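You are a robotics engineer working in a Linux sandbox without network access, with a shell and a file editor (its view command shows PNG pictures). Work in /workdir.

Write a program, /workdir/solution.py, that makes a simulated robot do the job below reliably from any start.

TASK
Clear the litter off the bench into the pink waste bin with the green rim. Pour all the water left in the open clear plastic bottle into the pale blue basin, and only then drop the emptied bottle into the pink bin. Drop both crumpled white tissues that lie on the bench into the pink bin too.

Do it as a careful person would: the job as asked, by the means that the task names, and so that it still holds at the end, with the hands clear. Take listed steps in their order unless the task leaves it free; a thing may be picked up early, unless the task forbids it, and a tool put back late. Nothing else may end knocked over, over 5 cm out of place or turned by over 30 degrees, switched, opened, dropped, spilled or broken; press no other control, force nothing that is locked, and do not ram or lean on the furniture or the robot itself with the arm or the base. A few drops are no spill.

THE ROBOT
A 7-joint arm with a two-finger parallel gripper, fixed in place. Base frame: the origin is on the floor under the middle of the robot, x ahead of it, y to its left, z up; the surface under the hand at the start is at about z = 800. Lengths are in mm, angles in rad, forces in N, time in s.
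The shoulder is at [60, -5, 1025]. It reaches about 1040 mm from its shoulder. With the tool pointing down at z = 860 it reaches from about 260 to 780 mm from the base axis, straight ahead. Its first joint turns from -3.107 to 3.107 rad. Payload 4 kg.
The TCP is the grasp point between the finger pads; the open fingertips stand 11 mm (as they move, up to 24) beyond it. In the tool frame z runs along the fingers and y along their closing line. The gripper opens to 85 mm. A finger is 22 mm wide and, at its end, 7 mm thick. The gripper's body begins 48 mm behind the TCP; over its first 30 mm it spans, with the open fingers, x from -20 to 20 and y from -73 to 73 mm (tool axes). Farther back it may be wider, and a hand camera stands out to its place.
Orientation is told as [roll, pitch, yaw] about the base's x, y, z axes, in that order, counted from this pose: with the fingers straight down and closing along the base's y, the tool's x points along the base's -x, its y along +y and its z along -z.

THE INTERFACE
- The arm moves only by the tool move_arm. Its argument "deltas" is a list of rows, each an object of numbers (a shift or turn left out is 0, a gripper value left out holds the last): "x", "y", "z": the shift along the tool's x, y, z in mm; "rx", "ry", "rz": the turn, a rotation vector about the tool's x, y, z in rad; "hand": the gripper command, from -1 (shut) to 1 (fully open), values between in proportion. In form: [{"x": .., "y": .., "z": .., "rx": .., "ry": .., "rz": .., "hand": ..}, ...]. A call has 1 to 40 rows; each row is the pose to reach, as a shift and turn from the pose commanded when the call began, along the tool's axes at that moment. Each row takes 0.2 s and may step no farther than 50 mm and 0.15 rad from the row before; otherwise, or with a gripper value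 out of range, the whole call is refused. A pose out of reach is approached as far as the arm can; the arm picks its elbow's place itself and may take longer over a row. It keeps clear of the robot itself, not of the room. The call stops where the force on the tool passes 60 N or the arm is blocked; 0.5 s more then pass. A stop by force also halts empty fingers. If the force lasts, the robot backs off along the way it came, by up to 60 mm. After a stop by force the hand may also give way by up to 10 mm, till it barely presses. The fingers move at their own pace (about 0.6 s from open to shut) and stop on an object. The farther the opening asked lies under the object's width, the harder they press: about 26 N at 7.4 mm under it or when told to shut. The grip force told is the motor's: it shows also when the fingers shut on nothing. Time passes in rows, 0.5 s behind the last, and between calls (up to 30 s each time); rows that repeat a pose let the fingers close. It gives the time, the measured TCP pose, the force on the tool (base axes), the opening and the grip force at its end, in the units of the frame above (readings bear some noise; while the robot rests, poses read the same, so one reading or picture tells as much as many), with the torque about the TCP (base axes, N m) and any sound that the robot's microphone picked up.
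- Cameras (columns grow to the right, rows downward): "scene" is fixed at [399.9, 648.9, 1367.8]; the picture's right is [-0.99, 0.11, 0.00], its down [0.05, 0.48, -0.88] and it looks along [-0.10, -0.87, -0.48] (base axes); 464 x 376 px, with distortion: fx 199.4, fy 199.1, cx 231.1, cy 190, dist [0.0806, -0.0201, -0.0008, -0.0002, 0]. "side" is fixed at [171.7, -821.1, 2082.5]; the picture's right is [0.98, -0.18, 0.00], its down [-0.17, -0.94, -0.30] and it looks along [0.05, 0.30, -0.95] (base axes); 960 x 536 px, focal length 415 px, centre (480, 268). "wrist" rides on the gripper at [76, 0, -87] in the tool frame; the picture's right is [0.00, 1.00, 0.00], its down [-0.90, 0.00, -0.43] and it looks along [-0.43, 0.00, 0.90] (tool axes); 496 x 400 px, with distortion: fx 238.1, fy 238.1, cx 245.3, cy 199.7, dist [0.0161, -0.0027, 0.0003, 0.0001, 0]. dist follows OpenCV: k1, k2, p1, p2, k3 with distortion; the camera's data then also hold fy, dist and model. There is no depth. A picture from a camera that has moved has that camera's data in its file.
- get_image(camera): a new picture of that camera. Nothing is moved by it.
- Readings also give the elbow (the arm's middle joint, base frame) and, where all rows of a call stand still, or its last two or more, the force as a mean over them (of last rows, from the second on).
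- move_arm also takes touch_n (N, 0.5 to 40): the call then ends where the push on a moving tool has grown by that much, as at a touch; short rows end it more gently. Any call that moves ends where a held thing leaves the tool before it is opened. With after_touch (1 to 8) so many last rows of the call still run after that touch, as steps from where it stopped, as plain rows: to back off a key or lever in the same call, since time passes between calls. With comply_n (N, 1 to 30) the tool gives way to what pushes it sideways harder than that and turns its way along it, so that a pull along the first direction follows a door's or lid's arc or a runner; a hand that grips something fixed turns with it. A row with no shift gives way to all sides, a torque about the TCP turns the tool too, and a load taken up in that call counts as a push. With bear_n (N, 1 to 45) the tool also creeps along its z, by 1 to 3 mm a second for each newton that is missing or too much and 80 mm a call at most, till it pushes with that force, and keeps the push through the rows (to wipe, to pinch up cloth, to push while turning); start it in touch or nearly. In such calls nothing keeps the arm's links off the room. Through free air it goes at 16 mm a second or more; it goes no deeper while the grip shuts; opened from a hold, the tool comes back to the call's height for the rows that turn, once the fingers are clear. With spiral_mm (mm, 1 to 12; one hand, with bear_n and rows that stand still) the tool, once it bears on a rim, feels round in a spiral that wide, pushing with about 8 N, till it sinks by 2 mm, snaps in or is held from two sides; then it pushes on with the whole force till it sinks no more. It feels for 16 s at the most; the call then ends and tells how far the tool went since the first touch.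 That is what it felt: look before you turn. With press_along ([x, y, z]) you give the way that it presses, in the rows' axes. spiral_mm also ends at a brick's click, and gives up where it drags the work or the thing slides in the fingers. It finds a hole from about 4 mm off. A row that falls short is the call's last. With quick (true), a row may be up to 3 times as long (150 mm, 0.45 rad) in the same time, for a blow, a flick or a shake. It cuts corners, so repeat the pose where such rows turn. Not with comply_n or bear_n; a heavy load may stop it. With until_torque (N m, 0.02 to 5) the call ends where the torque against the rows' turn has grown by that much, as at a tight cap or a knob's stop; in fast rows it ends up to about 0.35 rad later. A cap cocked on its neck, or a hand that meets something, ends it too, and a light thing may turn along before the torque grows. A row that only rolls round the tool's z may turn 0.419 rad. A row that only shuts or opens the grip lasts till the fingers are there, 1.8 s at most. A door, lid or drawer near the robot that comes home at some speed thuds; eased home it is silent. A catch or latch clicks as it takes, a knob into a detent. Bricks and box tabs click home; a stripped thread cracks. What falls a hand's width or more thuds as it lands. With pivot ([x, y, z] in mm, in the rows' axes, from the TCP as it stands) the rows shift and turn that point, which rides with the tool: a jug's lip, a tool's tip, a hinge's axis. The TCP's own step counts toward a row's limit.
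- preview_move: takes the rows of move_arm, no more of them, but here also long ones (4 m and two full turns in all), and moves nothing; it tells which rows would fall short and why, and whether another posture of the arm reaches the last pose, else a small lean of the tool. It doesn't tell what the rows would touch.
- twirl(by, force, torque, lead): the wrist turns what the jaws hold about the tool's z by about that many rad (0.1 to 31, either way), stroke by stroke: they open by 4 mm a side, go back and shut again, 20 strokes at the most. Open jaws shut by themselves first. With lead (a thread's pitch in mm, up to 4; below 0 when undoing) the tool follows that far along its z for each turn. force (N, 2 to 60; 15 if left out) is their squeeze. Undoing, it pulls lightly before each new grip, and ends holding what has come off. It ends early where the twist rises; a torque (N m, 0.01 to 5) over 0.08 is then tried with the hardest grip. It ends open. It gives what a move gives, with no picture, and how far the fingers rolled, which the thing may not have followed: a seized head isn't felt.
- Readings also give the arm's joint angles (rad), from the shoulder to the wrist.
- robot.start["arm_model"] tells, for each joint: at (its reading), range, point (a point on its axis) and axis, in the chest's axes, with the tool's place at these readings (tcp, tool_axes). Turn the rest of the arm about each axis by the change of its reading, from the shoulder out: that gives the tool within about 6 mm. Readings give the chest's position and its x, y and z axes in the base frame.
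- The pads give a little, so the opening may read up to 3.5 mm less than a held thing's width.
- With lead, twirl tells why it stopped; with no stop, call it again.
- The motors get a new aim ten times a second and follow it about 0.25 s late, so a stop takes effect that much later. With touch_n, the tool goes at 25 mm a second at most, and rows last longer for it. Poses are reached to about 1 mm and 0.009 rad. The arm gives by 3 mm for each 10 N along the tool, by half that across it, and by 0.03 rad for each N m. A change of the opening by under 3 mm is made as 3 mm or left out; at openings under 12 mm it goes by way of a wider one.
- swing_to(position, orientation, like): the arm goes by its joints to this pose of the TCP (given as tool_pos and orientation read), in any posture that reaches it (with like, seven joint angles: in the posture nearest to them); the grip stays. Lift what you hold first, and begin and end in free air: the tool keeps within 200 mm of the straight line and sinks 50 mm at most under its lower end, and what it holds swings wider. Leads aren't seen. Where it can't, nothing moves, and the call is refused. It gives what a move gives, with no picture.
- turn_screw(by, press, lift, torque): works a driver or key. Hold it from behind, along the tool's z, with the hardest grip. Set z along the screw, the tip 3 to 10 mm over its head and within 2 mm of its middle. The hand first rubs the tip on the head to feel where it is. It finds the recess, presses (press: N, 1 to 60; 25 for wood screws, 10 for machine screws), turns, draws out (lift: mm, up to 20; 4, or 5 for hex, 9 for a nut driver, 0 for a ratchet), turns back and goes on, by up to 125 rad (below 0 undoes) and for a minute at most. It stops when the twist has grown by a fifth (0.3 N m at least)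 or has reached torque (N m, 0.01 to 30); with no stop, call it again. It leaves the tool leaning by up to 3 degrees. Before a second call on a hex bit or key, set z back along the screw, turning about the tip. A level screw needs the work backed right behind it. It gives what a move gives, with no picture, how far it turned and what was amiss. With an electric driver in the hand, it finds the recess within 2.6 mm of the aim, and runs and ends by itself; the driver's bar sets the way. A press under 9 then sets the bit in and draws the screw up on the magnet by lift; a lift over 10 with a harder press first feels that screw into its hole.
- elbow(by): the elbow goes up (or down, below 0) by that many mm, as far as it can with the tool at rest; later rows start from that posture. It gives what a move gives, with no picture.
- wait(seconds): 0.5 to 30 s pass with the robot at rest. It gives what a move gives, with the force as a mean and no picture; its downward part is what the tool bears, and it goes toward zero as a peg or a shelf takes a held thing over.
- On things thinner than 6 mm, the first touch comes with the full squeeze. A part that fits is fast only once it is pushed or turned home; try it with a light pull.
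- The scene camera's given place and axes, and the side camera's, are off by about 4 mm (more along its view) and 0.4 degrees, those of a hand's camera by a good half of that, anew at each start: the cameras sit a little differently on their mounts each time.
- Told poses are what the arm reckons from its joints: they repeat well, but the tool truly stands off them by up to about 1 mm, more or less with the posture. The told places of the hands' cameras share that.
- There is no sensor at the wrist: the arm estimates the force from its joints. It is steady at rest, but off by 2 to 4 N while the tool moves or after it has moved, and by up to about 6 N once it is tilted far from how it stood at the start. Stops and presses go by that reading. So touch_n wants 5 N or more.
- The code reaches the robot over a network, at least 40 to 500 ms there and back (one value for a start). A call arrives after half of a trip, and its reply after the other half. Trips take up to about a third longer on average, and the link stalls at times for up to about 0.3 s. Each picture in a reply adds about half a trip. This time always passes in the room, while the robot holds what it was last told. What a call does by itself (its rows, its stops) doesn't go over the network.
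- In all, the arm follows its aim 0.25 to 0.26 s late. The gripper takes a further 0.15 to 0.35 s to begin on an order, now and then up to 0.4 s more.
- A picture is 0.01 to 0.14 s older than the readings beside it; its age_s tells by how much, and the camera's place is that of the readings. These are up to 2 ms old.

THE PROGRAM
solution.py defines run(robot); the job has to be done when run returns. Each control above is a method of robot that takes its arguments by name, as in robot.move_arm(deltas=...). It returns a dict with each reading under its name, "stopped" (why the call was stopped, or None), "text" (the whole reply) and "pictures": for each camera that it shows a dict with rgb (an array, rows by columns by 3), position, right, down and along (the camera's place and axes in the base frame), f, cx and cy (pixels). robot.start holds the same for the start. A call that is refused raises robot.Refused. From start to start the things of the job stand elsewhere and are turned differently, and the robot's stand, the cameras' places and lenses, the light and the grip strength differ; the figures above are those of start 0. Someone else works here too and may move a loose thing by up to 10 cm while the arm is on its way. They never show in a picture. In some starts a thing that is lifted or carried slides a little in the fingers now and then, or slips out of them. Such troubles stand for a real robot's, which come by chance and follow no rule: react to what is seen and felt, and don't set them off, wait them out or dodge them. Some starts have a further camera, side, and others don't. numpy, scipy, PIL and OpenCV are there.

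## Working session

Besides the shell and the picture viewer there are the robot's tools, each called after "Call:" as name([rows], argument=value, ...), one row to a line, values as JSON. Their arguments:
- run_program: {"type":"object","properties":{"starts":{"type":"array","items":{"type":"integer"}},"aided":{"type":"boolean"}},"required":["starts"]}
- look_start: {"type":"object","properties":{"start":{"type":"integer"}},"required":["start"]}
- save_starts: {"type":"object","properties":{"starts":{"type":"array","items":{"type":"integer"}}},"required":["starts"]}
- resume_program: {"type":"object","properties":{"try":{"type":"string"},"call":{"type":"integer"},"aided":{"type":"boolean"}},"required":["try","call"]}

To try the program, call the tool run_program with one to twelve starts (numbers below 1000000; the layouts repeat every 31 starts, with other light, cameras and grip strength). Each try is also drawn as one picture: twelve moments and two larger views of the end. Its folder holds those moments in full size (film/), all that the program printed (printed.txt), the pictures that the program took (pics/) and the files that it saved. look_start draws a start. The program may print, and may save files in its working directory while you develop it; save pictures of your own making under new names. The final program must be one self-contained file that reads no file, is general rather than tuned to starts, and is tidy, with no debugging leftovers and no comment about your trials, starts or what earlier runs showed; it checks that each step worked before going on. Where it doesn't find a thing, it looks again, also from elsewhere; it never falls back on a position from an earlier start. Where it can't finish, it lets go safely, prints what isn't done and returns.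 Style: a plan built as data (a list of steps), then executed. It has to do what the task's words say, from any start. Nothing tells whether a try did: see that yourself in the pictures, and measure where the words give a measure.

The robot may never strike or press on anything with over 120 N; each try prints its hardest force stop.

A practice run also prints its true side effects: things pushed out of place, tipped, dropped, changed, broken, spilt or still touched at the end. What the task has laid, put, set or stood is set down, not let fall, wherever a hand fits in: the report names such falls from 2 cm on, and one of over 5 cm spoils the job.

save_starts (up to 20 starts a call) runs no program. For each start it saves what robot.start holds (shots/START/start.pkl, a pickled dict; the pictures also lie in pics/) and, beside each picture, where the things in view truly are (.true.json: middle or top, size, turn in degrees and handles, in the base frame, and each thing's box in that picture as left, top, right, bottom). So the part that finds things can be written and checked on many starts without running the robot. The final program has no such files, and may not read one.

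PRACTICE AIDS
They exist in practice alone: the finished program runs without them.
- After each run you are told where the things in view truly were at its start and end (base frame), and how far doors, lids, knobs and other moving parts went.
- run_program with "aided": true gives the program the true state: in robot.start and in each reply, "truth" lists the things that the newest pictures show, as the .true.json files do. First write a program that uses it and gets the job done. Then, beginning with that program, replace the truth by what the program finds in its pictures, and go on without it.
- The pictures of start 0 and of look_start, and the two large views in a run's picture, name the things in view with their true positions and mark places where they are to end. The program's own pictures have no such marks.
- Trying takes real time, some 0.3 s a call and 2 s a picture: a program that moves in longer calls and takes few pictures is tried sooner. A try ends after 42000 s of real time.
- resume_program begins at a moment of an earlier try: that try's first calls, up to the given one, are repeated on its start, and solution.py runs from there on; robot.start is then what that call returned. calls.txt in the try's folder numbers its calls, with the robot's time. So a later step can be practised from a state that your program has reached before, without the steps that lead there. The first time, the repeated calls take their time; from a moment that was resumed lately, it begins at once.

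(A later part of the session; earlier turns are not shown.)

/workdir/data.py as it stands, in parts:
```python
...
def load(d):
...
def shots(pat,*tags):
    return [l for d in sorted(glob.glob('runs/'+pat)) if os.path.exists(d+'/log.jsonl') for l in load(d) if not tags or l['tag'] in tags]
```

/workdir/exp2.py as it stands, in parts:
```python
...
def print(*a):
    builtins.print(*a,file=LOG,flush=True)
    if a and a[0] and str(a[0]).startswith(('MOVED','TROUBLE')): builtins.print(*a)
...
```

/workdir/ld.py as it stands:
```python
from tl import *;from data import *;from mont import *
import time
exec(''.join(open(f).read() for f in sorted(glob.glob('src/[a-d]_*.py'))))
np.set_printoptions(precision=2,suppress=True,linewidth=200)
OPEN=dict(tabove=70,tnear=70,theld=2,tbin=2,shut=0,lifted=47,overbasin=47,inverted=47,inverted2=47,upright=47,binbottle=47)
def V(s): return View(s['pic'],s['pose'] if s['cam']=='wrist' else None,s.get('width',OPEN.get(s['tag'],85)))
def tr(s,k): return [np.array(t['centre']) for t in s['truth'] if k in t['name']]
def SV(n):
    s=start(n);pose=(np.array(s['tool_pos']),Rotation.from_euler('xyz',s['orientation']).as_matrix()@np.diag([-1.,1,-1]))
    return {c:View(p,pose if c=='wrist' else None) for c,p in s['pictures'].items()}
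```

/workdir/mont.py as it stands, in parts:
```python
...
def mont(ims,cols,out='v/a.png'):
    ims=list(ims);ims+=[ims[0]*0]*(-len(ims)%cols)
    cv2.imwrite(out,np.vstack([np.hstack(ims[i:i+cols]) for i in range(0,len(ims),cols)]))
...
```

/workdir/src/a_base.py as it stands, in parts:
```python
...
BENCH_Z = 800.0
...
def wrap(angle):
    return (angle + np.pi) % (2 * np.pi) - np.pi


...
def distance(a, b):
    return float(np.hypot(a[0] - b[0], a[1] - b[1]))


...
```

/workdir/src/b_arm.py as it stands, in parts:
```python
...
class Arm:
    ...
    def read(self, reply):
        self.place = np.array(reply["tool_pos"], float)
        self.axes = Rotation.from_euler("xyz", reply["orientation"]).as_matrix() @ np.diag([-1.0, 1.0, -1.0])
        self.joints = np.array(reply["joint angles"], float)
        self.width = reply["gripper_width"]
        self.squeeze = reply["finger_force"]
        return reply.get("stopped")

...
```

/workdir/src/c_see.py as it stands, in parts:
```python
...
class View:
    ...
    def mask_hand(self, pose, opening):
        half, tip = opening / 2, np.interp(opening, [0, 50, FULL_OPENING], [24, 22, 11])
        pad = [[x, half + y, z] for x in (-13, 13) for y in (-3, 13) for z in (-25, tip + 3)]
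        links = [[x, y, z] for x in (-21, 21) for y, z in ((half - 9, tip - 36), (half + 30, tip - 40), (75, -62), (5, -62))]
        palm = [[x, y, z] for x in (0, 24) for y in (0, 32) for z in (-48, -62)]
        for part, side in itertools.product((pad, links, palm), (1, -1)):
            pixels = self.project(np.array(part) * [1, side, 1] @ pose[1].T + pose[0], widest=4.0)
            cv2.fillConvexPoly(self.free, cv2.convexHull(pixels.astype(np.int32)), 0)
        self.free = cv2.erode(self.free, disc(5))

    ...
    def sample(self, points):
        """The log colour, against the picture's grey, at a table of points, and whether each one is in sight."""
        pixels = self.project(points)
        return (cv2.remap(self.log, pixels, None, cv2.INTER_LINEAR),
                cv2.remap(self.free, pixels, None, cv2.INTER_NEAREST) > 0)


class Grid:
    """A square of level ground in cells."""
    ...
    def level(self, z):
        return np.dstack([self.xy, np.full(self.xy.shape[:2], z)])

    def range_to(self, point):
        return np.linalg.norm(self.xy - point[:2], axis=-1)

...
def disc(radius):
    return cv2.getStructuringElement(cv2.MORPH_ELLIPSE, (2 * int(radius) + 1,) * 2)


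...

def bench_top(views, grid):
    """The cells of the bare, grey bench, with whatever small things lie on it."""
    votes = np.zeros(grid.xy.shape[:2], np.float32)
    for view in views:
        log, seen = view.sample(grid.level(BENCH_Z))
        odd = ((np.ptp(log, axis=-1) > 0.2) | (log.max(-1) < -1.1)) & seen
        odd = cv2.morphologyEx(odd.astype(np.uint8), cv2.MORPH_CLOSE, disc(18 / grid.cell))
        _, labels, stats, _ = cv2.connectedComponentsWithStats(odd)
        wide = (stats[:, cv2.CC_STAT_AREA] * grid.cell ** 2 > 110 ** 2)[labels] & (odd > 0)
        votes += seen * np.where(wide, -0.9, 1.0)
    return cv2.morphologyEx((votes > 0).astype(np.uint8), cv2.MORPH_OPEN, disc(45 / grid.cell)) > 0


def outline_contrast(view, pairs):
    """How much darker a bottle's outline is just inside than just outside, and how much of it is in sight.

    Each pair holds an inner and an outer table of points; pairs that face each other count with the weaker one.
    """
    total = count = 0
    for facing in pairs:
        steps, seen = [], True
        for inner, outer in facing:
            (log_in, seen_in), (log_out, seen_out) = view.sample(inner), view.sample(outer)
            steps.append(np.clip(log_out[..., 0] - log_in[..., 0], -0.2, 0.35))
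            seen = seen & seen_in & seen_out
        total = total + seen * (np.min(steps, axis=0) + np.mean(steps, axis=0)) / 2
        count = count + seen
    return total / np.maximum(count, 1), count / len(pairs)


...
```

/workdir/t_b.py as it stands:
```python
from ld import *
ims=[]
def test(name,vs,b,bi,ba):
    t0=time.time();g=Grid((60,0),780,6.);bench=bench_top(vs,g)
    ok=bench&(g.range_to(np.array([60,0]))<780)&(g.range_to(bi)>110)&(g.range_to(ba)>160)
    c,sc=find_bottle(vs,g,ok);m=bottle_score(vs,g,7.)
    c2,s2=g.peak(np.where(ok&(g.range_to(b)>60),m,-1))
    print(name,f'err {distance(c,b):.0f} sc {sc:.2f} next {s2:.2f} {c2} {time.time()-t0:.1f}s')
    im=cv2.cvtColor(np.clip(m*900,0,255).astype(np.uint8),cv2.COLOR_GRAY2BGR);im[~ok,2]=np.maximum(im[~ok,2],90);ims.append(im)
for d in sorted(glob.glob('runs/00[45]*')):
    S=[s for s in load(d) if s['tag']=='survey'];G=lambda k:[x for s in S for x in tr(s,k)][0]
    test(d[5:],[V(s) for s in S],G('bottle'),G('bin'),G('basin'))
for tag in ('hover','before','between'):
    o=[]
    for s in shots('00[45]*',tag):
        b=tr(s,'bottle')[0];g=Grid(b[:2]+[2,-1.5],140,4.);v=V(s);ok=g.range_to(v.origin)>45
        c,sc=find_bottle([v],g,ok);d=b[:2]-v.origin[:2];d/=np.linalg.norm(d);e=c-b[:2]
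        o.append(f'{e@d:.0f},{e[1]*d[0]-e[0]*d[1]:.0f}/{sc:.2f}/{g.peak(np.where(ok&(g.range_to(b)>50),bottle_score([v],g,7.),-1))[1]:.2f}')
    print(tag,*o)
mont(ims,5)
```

View /workdir/v/a.png

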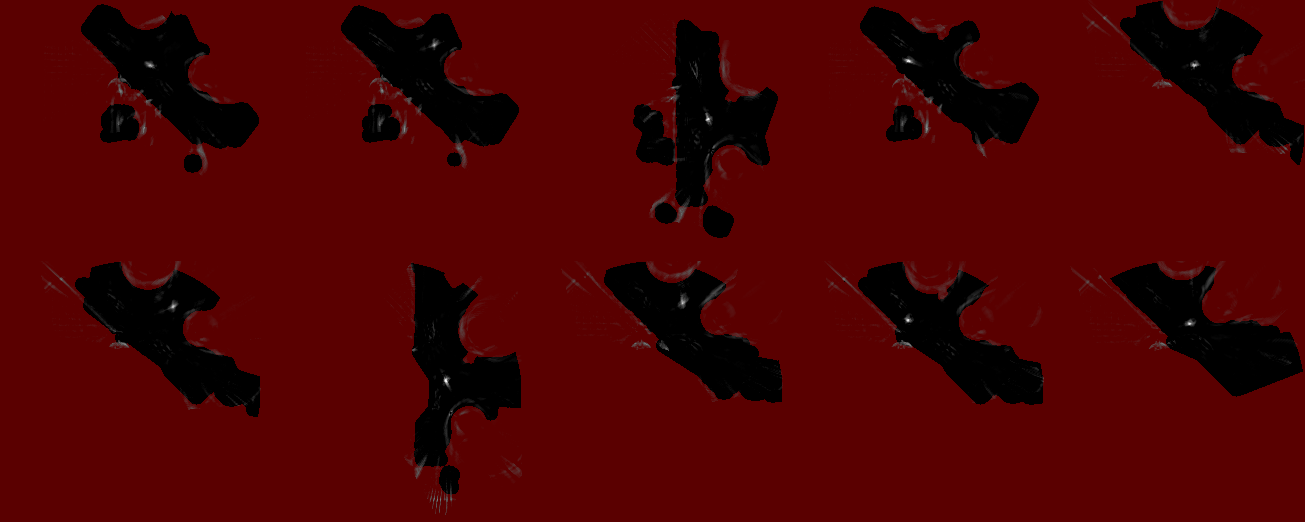

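```bash
cd /workdir; python3 - <<'E'
s=open('src/c_see.py').read()
s=s.replace("palm = [[x, y, z] for x in (0, 24) for y in (0, 32) for z in (-48, -62)]","palm = [[x, y, z] for x in (0, 20) for y in (0, 32) for z in (-52, -62)]")
s=s.replace("((half - 9, tip - 36), (half + 30, tip - 40), (75, -62), (5, -62))","((half - 7, tip - 38), (half + 28, tip - 42), (72, -62), (10, -62))").replace("for x in (-21, 21)","for x in (-20, 20)")
open('src/c_see.py','w').write(s)
E
python3 t_b.py | tail -3;  python3 - <<'E'
from ld import *
ims=[]
S=shots('005*','survey')[:9]+shots('005*58','survey')+shots('00[45]*','survey2','tabove','tnear')
for s in S:
    v=V(s)
    for c in tr(s,'tissue')[:2]:
        g=Grid(c[:2],100,2.);log,seen=v.sample(g.level(812))
        if seen[50,50]==0: continue
        L=log.mean(-1)
        bh=cv2.morphologyEx(L,cv2.MORPH_BLACKHAT,disc(4));th=cv2.morphologyEx(L,cv2.MORPH_TOPHAT,disc(10))
        a=np.clip(np.exp(log[...,::-1]-np.median(L))*400-230,0,255)
        b=np.dstack([np.clip(bh*900,0,255)]*3);ch=np.dstack([np.clip((log[...,0]-log[...,2])*900+60,0,255)]*3)
        im=np.vstack([a,b,ch]).astype(np.uint8);im[np.vstack([~seen]*3)]=(0,0,90);ims.append(cv2.resize(im,None,fx=1.3,fy=1.3))
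print(len(ims));mont(ims[:28],14)
E
```

```text
hover 5,1/0.23/0.05 7,0/0.19/0.11 9,3/0.23/0.08 5,4/0.25/0.06 5,1/0.23/0.05 10,1/0.19/0.10 10,3/0.23/0.09 8,1/0.17/0.09 5,4/0.25/0.06 8,2/0.23/0.08
before -0,0/0.28/0.13 3,-1/0.20/0.12 5,2/0.27/0.12 -1,2/0.28/0.17 -0,0/0.29/0.12 3,-1/0.20/0.12 5,2/0.27/0.11 2,1/0.23/0.09 -2,2/0.29/0.17 1,2/0.30/0.14
between 12,0/0.22/0.04 22,-4/0.15/0.13 11,2/0.19/0.11 14,2/0.19/0.10 12,0/0.21/0.05 23,-3/0.15/0.13 10,2/0.19/0.12 18,-4/0.13/0.08 15,2/0.20/0.10 22,1/0.18/0.07
27
```

View /workdir/v/a.png

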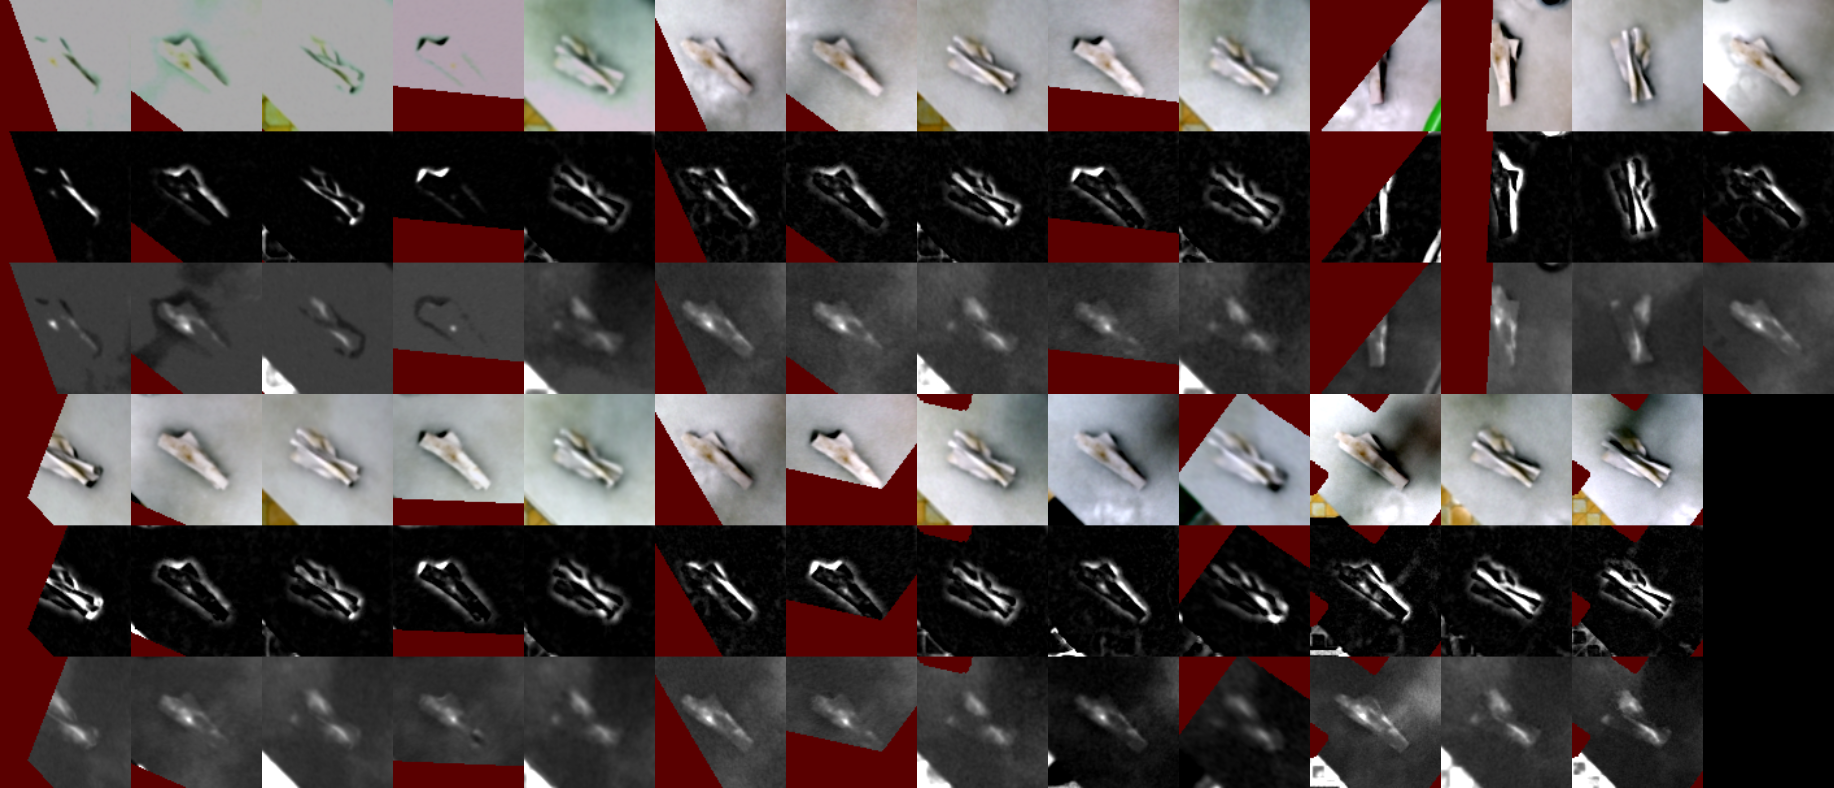

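```bash
cd /workdir; python3 - <<'E'
s=open('src/c_see.py').read()
i=s.index("def bench_top");j=s.index("def outline_contrast")
s=s[:i]+'''def patches(mask, least):
    """The mask without its patches of fewer cells than that."""
    _, labels, stats, _ = cv2.connectedComponentsWithStats(mask.astype(np.uint8))
    return (stats[:, cv2.CC_STAT_AREA] >= least)[labels] & (labels > 0)


def not_grey(log):
    return (np.ptp(log, axis=-1) > 0.2) | (log.max(-1) < -1.1)


def bench_top(views, grid):
    """The cells of the bare, grey bench, with whatever small things lie on it."""
    votes = np.zeros(grid.xy.shape[:2])
    for view in views:
        log, seen = view.sample(grid.level(BENCH_Z))
        odd = cv2.morphologyEx((not_grey(log) & seen).astype(np.uint8), cv2.MORPH_CLOSE, disc(18 / grid.cell))
        votes += seen * np.where(patches(odd, (110 / grid.cell) ** 2), -0.9, 1.0)
    wide = cv2.morphologyEx((votes > 0).astype(np.uint8), cv2.MORPH_OPEN, disc(45 / grid.cell))
    _, labels, stats, _ = cv2.connectedComponentsWithStats(wide)
    return labels == 1 + np.argmax(stats[1:, cv2.CC_STAT_AREA]) if wide.any() else wide > 0


'''+s[j:]
s+='''

Litter = namedtuple("Litter", "strength centre across length width")


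def find_tissues(views, grid, allowed):
    """Crumpled paper among the allowed cells, known by its dark creases and its lack of colour; the plainest first."""
    total = count = np.zeros(grid.xy.shape[:2], np.float32)
    for view in views:
        log, seen = view.sample(grid.level(BENCH_Z + 10))
        coloured = patches(not_grey(log) & seen, 500 / grid.cell ** 2)
        usable = seen & ~(cv2.dilate(coloured.astype(np.uint8), disc(14 / grid.cell)) > 0)
        creases = cv2.morphologyEx(log.mean(-1), cv2.MORPH_BLACKHAT, disc(8 / grid.cell))
        total, count = total + usable * np.clip(creases - 0.035, 0, 0.1), count + usable
    creases = total / np.maximum(count, 1) * (cv2.erode(allowed.astype(np.uint8), disc(8 / grid.cell)) > 0)
    number, labels = cv2.connectedComponents((cv2.GaussianBlur(creases, (0, 0), 9 / grid.cell) > 0.003).astype(np.uint8))
    found = []
    for label in range(1, number):
        cells = (labels == label) & (creases > 0.008)
        if cells.sum() >= 10:
            weights = np.sqrt(creases[cells])
            spread, directions = np.linalg.eigh(np.cov(grid.xy[cells].T, aweights=weights))
            own = grid.xy[cells] @ directions
            low, high = np.percentile(own, [3, 97], axis=0)
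            found.append(Litter(float(creases[cells].sum() * grid.cell ** 2), directions @ (low + high) / 2,
                                float(np.arctan2(directions[1, 0], directions[0, 0])), *(high - low)[::-1]))
    return sorted(found, key=lambda litter: -litter.strength)
'''
open('src/c_see.py','w').write(s)
E
cat > t_t.py <<'E'
from ld import *
import sys
def rep(name,vs,g,ok,T):
    o=[]
    for f in find_tissues(vs,g,ok)[:5]:
        t=min(T,key=lambda t:distance(t['centre'],f.centre));e=f.centre-t['centre'][:2]
        if np.hypot(*e)<50:
            C=np.array(t['corners'])[:,:2];d=np.linalg.svd(C-C.mean(0))[2]
            o.append(f'[{f.strength:.0f} e{e@d[0]:.0f},{e@d[1]:.0f} a{np.degrees(wrap(2*(f.across-np.arctan2(d[1,1],d[1,0])))/2):.0f} {f.length:.0f}x{f.width:.0f}]')
        elif f.strength>3: o.append(f'X{f.strength:.0f}@{f.centre.round()} {f.length:.0f}x{f.width:.0f}')
    print(name,*o)
for d in sorted(glob.glob('runs/'+sys.argv[1])):
    L=load(d)
    for tag in ('survey','survey2'):
        S=[s for s in L if s['tag']==tag]
        if not S: continue
        G=lambda k:[x for s in S for x in tr(s,k)][0];T=[t for s in S for t in s['truth'] if 'tissue' in t['name']]
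        vs=[V(s) for s in S];g=Grid((60,0),780,2.);r=g.range_to(np.array([60,0]))
        ok=bench_top(vs,g)&(r<780)&(r>170)&(g.range_to(G('bin'))>100)&(g.range_to(G('basin'))>150)
        if tag=='survey': ok&=g.range_to(G('bottle'))>100
        rep(d[5:]+tag,vs,g,ok,T)
    for s in L:
        if s['tag'] in ('tabove','tnear'):
            T=[t for t in s['truth'] if 'tissue' in t['name']];t=min(T,key=lambda t:distance(t['centre'],s['pose'][0]))
            g=Grid(t['centre'][:2],200,2.);vs=[V(s)];rep('   '+s['tag'],vs,g,bench_top(vs,g),T)
E
python3 t_t.py '00[45]*'
```

```text
004_start10survey [129 e-8,2 a6 102x46] [72 e5,9 a1 117x39] X7@[578. -18.] 18x10 X5@[  51. -295.] 23x5 X5@[  80. -264.] 14x14
004_start13survey [238 e-3,-2 a-1 115x60] [128 e7,7 a2 131x52] X77@[ 782. -159.] 101x22 X5@[ 202. -596.] 17x9 X5@[  24. -329.] 20x8
004_start28survey [278 e-2,0 a-2 119x59] [120 e-9,11 a2 108x41] X9@[ 201. -268.] 24x8
004_start5survey [210 e-3,-5 a-8 103x60] [133 e4,2 a1 126x52] X71@[ 767. -181.] 57x38 X4@[ -76. -463.] 16x7
005_start10survey [131 e-4,-5 a2 110x59] [77 e6,10 a-1 120x42] X33@[  -6. -350.] 91x13 X19@[780. 126.] 31x11 X5@[759.  56.] 13x7
005_start13survey [222 e-3,-4 a-1 113x60] [149 e4,3 a0 129x54] X106@[  24. -310.] 152x45 X25@[772. 115.] 33x11 X13@[747.  53.] 23x8
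005_start13survey2 [245 e-4,-5 a-1 113x60] [168 e4,3 a-1 131x53] X62@[ 770. -111.] 110x39 X19@[-310. -643.] 65x20 X17@[  11. -341.] 75x9
   tabove [170 e-3,4 a10 120x46]
   tnear [232 e-1,7 a3 123x59] X7@[  63. -300.] 17x7
   tabove [271 e1,-2 a-2 113x60] X10@[  38. -435.] 45x18
   tnear [270 e-0,-1 a-3 114x59] X12@[-244. -605.] 30x8 X4@[ 136. -631.] 16x6
005_start28survey [272 e-1,-6 a0 115x60] [160 e-2,2 a4 119x45] X13@[ 195. -229.] 27x10
005_start38survey [235 e-0,-6 a1 115x60] [145 e2,2 a2 128x52] X27@[ 807. -154.] 51x17 X7@[ 109. -317.] 30x7 X4@[ 249. -662.] 27x5
005_start5survey [213 e-0,-1 a-6 112x60] [155 e7,8 a-0 135x55] X79@[ 775. -152.] 106x27 X35@[  19. -307.] 99x22 X6@[549.  -2.] 11x8
005_start58survey [223 e-1,-4 a-1 114x59] X104@[ 746. -170.] 130x32 [103 e-6,4 a-9 110x57] X29@[  30. -310.] 30x22 X7@[ 179. -664.] 29x6
```

Call:
save_starts(starts=[100,101,102,103,104,105,106,107,108,109,110,111,112,113,114,115,116,117,118,119])

```text
shots/100: start.pkl, pics/000_scene.true.json, pics/000_wrist.true.json, pics/000_side.true.json
shots/101: start.pkl, pics/000_scene.true.json, pics/000_wrist.true.json, pics/000_side.true.json
shots/102: start.pkl, pics/000_scene.true.json, pics/000_wrist.true.json, pics/000_side.true.json
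shots/103: start.pkl, pics/000_scene.true.json, pics/000_wrist.true.json, pics/000_side.true.json
shots/104: start.pkl, pics/000_scene.true.json, pics/000_wrist.true.json, pics/000_side.true.json
shots/105: start.pkl, pics/000_scene.true.json, pics/000_wrist.true.json, pics/000_side.true.json
shots/106: start.pkl, pics/000_scene.true.json, pics/000_wrist.true.json, pics/000_side.true.json
shots/107: start.pkl, pics/000_scene.true.json, pics/000_wrist.true.json, pics/000_side.true.json
shots/108: start.pkl, pics/000_scene.true.json, pics/000_wrist.true.json, pics/000_side.true.json
shots/109: start.pkl, pics/000_scene.true.json, pics/000_wrist.true.json, pics/000_side.true.json
shots/110: start.pkl, pics/000_scene.true.json, pics/000_wrist.true.json, pics/000_side.true.json
shots/111: start.pkl, pics/000_scene.true.json, pics/000_wrist.true.json, pics/000_side.true.json
shots/112: start.pkl, pics/000_scene.true.json, pics/000_wrist.true.json, pics/000_side.true.json
shots/113: start.pkl, pics/000_scene.true.json, pics/000_wrist.true.json, pics/000_side.true.json
shots/114: start.pkl, pics/000_scene.true.json, pics/000_wrist.true.json, pics/000_side.true.json
shots/115: start.pkl, pics/000_scene.true.json, pics/000_wrist.true.json, pics/000_side.true.json
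shots/116: start.pkl, pics/000_scene.true.json, pics/000_wrist.true.json, pics/000_side.true.json
shots/117: start.pkl, pics/000_scene.true.json, pics/000_wrist.true.json, pics/000_side.true.json
shots/118: start.pkl, pics/000_scene.true.json, pics/000_wrist.true.json, pics/000_side.true.json
shots/119: start.pkl, pics/000_scene.true.json, pics/000_wrist.true.json, pics/000_side.true.json
```

Call:
save_starts(starts=[120,121,122,123,124,125,126,127,128,129,130,131,132,133,134,135,136,137,138,139])

```text
shots/120: start.pkl, pics/000_scene.true.json, pics/000_wrist.true.json, pics/000_side.true.json
shots/121: start.pkl, pics/000_scene.true.json, pics/000_wrist.true.json, pics/000_side.true.json
shots/122: start.pkl, pics/000_scene.true.json, pics/000_wrist.true.json, pics/000_side.true.json
shots/123: start.pkl, pics/000_scene.true.json, pics/000_wrist.true.json, pics/000_side.true.json
shots/124: start.pkl, pics/000_scene.true.json, pics/000_wrist.true.json, pics/000_side.true.json
shots/125: start.pkl, pics/000_scene.true.json, pics/000_wrist.true.json, pics/000_side.true.json
shots/126: start.pkl, pics/000_scene.true.json, pics/000_wrist.true.json, pics/000_side.true.json
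shots/127: start.pkl, pics/000_scene.true.json, pics/000_wrist.true.json, pics/000_side.true.json
shots/128: start.pkl, pics/000_scene.true.json, pics/000_wrist.true.json, pics/000_side.true.json
shots/129: start.pkl, pics/000_scene.true.json, pics/000_wrist.true.json, pics/000_side.true.json
shots/130: start.pkl, pics/000_scene.true.json, pics/000_wrist.true.json, pics/000_side.true.json
shots/131: start.pkl, pics/000_scene.true.json, pics/000_wrist.true.json, pics/000_side.true.json
shots/132: start.pkl, pics/000_scene.true.json, pics/000_wrist.true.json, pics/000_side.true.json
shots/133: start.pkl, pics/000_scene.true.json, pics/000_wrist.true.json, pics/000_side.true.json
shots/134: start.pkl, pics/000_scene.true.json, pics/000_wrist.true.json, pics/000_side.true.json
shots/135: start.pkl, pics/000_scene.true.json, pics/000_wrist.true.json, pics/000_side.true.json
shots/136: start.pkl, pics/000_scene.true.json, pics/000_wrist.true.json, pics/000_side.true.json
shots/137: start.pkl, pics/000_scene.true.json, pics/000_wrist.true.json, pics/000_side.true.json
shots/138: start.pkl, pics/000_scene.true.json, pics/000_wrist.true.json, pics/000_side.true.json
shots/139: start.pkl, pics/000_scene.true.json, pics/000_wrist.true.json, pics/000_side.true.json
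```

```bash
cd /workdir && ls && cat src/a_base.py src/b_arm.py
```

```text
data.py
ev1.py
ev2.py
exp1.py
exp2.py
kin.py
ld.py
mont.py
pics
runs
shots
solution.py
src
start0
t_b.py
t_t.py
tl.py
v
"""Clears the litter off the bench: the bottle is emptied into the basin and binned, then both tissues.

Lengths are in mm and angles in rad, in the robot's base frame.
"""
import itertools
from collections import namedtuple

import cv2
import numpy as np
from scipy.optimize import least_squares
from scipy.spatial.transform import Rotation

UP = np.array([0.0, 0.0, 1.0])
BENCH_Z = 800.0

# Round things, as (height over the foot, radius) from the foot up.
BIN = np.array([[0, 84], [236, 122], [247, 142.5], [258, 131], [247, 120]])
BASIN = np.array([[0, 128], [40, 152], [116, 174], [125, 185.5], [131, 181]])
BOTTLE = np.array([[0, 22], [6, 24.5], [105, 24.5], [138, 12.5], [158, 12.5]])

# The hand as balls (x, y, z, radius) in the tool frame: fingers, body, wrist, cameras.
HAND = np.array([
    [0, 48, 0, 13], [0, -48, 0, 13], [0, 56, -32, 17], [0, -56, -32, 17], [0, 56, -65, 19], [0, -56, -65, 19],
    [0, 0, -75, 30], [0, 0, -115, 45], [0, 0, -160, 47], [0, 0, -210, 47], [0, 0, -260, 48], [0, 0, -310, 56],
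    [84, 0, -100, 26], [56, 25, -162, 27], [56, -25, -162, 27], [-45, 0, -103, 25]], float)
FULL_OPENING = 85.0


class Trouble(Exception):
    """A step did not work out; it may be tried again."""


# ---------------------------------------------------------------- geometry

def turn(vector):
    return cv2.Rodrigues(np.asarray(vector, float))[0]


def turn_between(first, second):
    """The rotation vector from one attitude to another, in the axes of the first."""
    return Rotation.from_matrix(first.T @ second).as_rotvec()


def wrap(angle):
    return (angle + np.pi) % (2 * np.pi) - np.pi


def heading(azimuth):
    return np.array([np.cos(azimuth), np.sin(azimuth), 0.0])


def attitude(azimuth, dip, roll=0.0):
    """Tool axes with the fingers along an azimuth, dipped under the level; unrolled, the camera is on top."""
    z = heading(azimuth) * np.cos(dip) - UP * np.sin(dip)
    x = heading(azimuth) * np.sin(dip) + UP * np.cos(dip)
    return np.column_stack([x, np.cross(z, x), z]) @ turn([0, 0, roll])


def at(xy, z):
    return np.array([xy[0], xy[1], z], float)


def distance(a, b):
    return float(np.hypot(a[0] - b[0], a[1] - b[1]))


def fill_in(poses, step=40.0, swing=0.12):
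    """The poses along straight lines through the given ones, without the first."""
    path = []
    for (p0, r0), (p1, r1) in zip(poses, poses[1:]):
        w = turn_between(r0, r1)
        n = int(max(np.linalg.norm(p1 - p0) / step, np.linalg.norm(w) / swing)) + 1
        path += [(p0 + (p1 - p0) * k / n, r0 @ turn(w * k / n)) for k in range(1, n + 1)]
    return path


def gap_to(balls, centre, profile):
    """The least gap between some balls and a round thing on the bench, taken as a hollow shell."""
    points = np.column_stack([balls[:, 2] - BENCH_Z, np.hypot(*(balls[:, :2] - centre).T)])
    starts, edges = profile[:-1], np.diff(profile, axis=0)
    offsets = points[:, None] - starts
    along = np.clip((offsets * edges).sum(-1) / (edges ** 2).sum(-1), 0, 1)
    return float((np.linalg.norm(offsets - along[..., None] * edges, axis=-1).min(1) - balls[:, 3]).min())


# ---------------------------------------------------------------- the arm

class Kinematics:
    """The arm's model. A posture has the elbow up and the wrist bent to one side (+1) or the other (-1)."""

    def __init__(self, start):
        model = start["arm_model"]
        chest, origin = np.array(start["chest axes"]).T, np.array(start["chest position"])
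        self.zero, self.limits = np.array(model["at"]), np.array(model["range"])
        self.points = np.array(model["point"]) @ chest.T + origin
        self.axes = np.array(model["axis"]) @ chest.T
        self.tcp, self.tool = chest @ model["tcp"] + origin, chest @ np.array(model["tool_axes"]).T
        self.shoulder = at(self.points[0], self.points[1][2])
        self.lengths = np.linalg.norm(np.diff([*self.points[1::2], self.tcp], axis=0), axis=1)

    def forward(self, joints):
        """The tool's place and axes, and the places of the elbow and the wrist."""
        axes, shift, places = np.eye(3), np.zeros(3), []
        for point, axis, angle in zip(self.points, self.axes, joints - self.zero):
            places.append(axes @ point + shift)
            step = turn(axis * angle)
            shift, axes = shift + axes @ (point - step @ point), axes @ step
        return axes @ self.tcp + shift, axes @ self.tool, places[3], places[5]

    def posture(self, place, axes, side):
        """Joint angles for a pose, to within a centimetre or so; None if it is out of reach."""
        upper, fore, hand = self.lengths
        reach = place - hand * axes[:, 2] - self.shoulder
        cosine = (reach @ reach - upper ** 2 - fore ** 2) / (2 * upper * fore)
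        if abs(cosine) > 0.96:
            return None
        elbow, base = np.arccos(cosine), np.arctan2(reach[1], reach[0])
        lift = np.arctan2(np.hypot(*reach[:2]), reach[2]) - np.arctan2(fore * np.sin(elbow), upper + fore * cosine)
        m = (turn([0, 0, base]) @ turn([0, lift + elbow, 0])).T @ axes
        return np.array([base, lift, 0.0, elbow, -np.arctan2(side * m[1, 2], side * m[0, 2]),
                         side * np.arccos(np.clip(m[2, 2], -1, 1)), np.arctan2(side * m[2, 1], side * m[2, 0])])

    def slack(self, joints):
        """How far the joint that is nearest to its limit can still turn."""
        return float(np.minimum(joints - self.limits[:, 0], self.limits[:, 1] - joints).min())

    def azimuth(self, xy):
        return float(np.arctan2(xy[1] - self.shoulder[1], xy[0] - self.shoulder[0]))

    def around(self, azimuth, radius, z):
        return at(self.shoulder + radius * heading(azimuth), z)


class Arm:
    """Moves the robot by poses in the base frame and keeps its latest readings."""

    def __init__(self, robot):
        self.robot = robot
        self.model = Kinematics(robot.start)
        self.read(robot.start)

    def read(self, reply):
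        self.place = np.array(reply["tool_pos"], float)
        self.axes = Rotation.from_euler("xyz", reply["orientation"]).as_matrix() @ np.diag([-1.0, 1.0, -1.0])
        self.joints = np.array(reply["joint angles"], float)
        self.width = reply["gripper_width"]
        self.squeeze = reply["finger_force"]
        return reply.get("stopped")

    @property
    def pose(self):
        return self.place, self.axes

    @property
    def side(self):
        return 1 if self.joints[5] >= 0 else -1

    def rows(self, path, opening=None, **options):
        """One row for each pose; returns why the robot stopped early, or None."""
        for first in range(0, len(path), 40):
            rows = [dict(zip(("x", "y", "z", "rx", "ry", "rz"),
                             map(float, [*self.axes.T @ (place - self.place), *turn_between(self.axes, axes)])))
                    for place, axes in path[first:first + 40]]
            if opening is not None:
                rows[0]["hand"] = 2 * opening / FULL_OPENING - 1
            stopped = self.read(self.robot.move_arm(deltas=rows, **options))
            if stopped:
                return stopped
        return None

    def move(self, *poses, step=35.0, swing=0.12):
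        """Along straight lines through the poses."""
        stopped = self.rows(fill_in([self.pose, *poses], step, swing))
        if stopped:
            raise Trouble(f"the arm stopped: {stopped}")
        place, axes = poses[-1]
        if np.linalg.norm(place - self.place) > 12 or np.linalg.norm(turn_between(self.axes, axes)) > 0.1:
            raise Trouble("the arm fell short of its aim")

    def swing(self, place, axes, joints):
        """By the joints to a pose in the given posture, in hops short enough to keep near that way."""
        start = self.joints
        hops = int(np.abs(joints - start)[:6].max() / 1.3) + 1
        for k in range(1, hops + 1):
            like = start + (joints - start) * k / hops
            p, r = (place, axes) if k == hops else self.model.forward(like)[:2]
            angles = Rotation.from_matrix(r @ np.diag([-1.0, 1.0, -1.0])).as_euler("xyz")
            stopped = self.read(self.robot.swing_to(position=p.tolist(), orientation=angles.tolist(),
                                                    like=like.tolist()))
            if stopped:
                raise Trouble(f"the arm stopped: {stopped}")

    def grip(self, opening):
        self.rows([self.pose] * 4, opening)

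    def wait(self, seconds):
        self.read(self.robot.wait(seconds=seconds))

    def look(self, camera="wrist"):
        picture = self.robot.get_image(camera=camera)["pictures"][camera]
        return View(picture, self.pose if camera == "wrist" else None, self.width)
```

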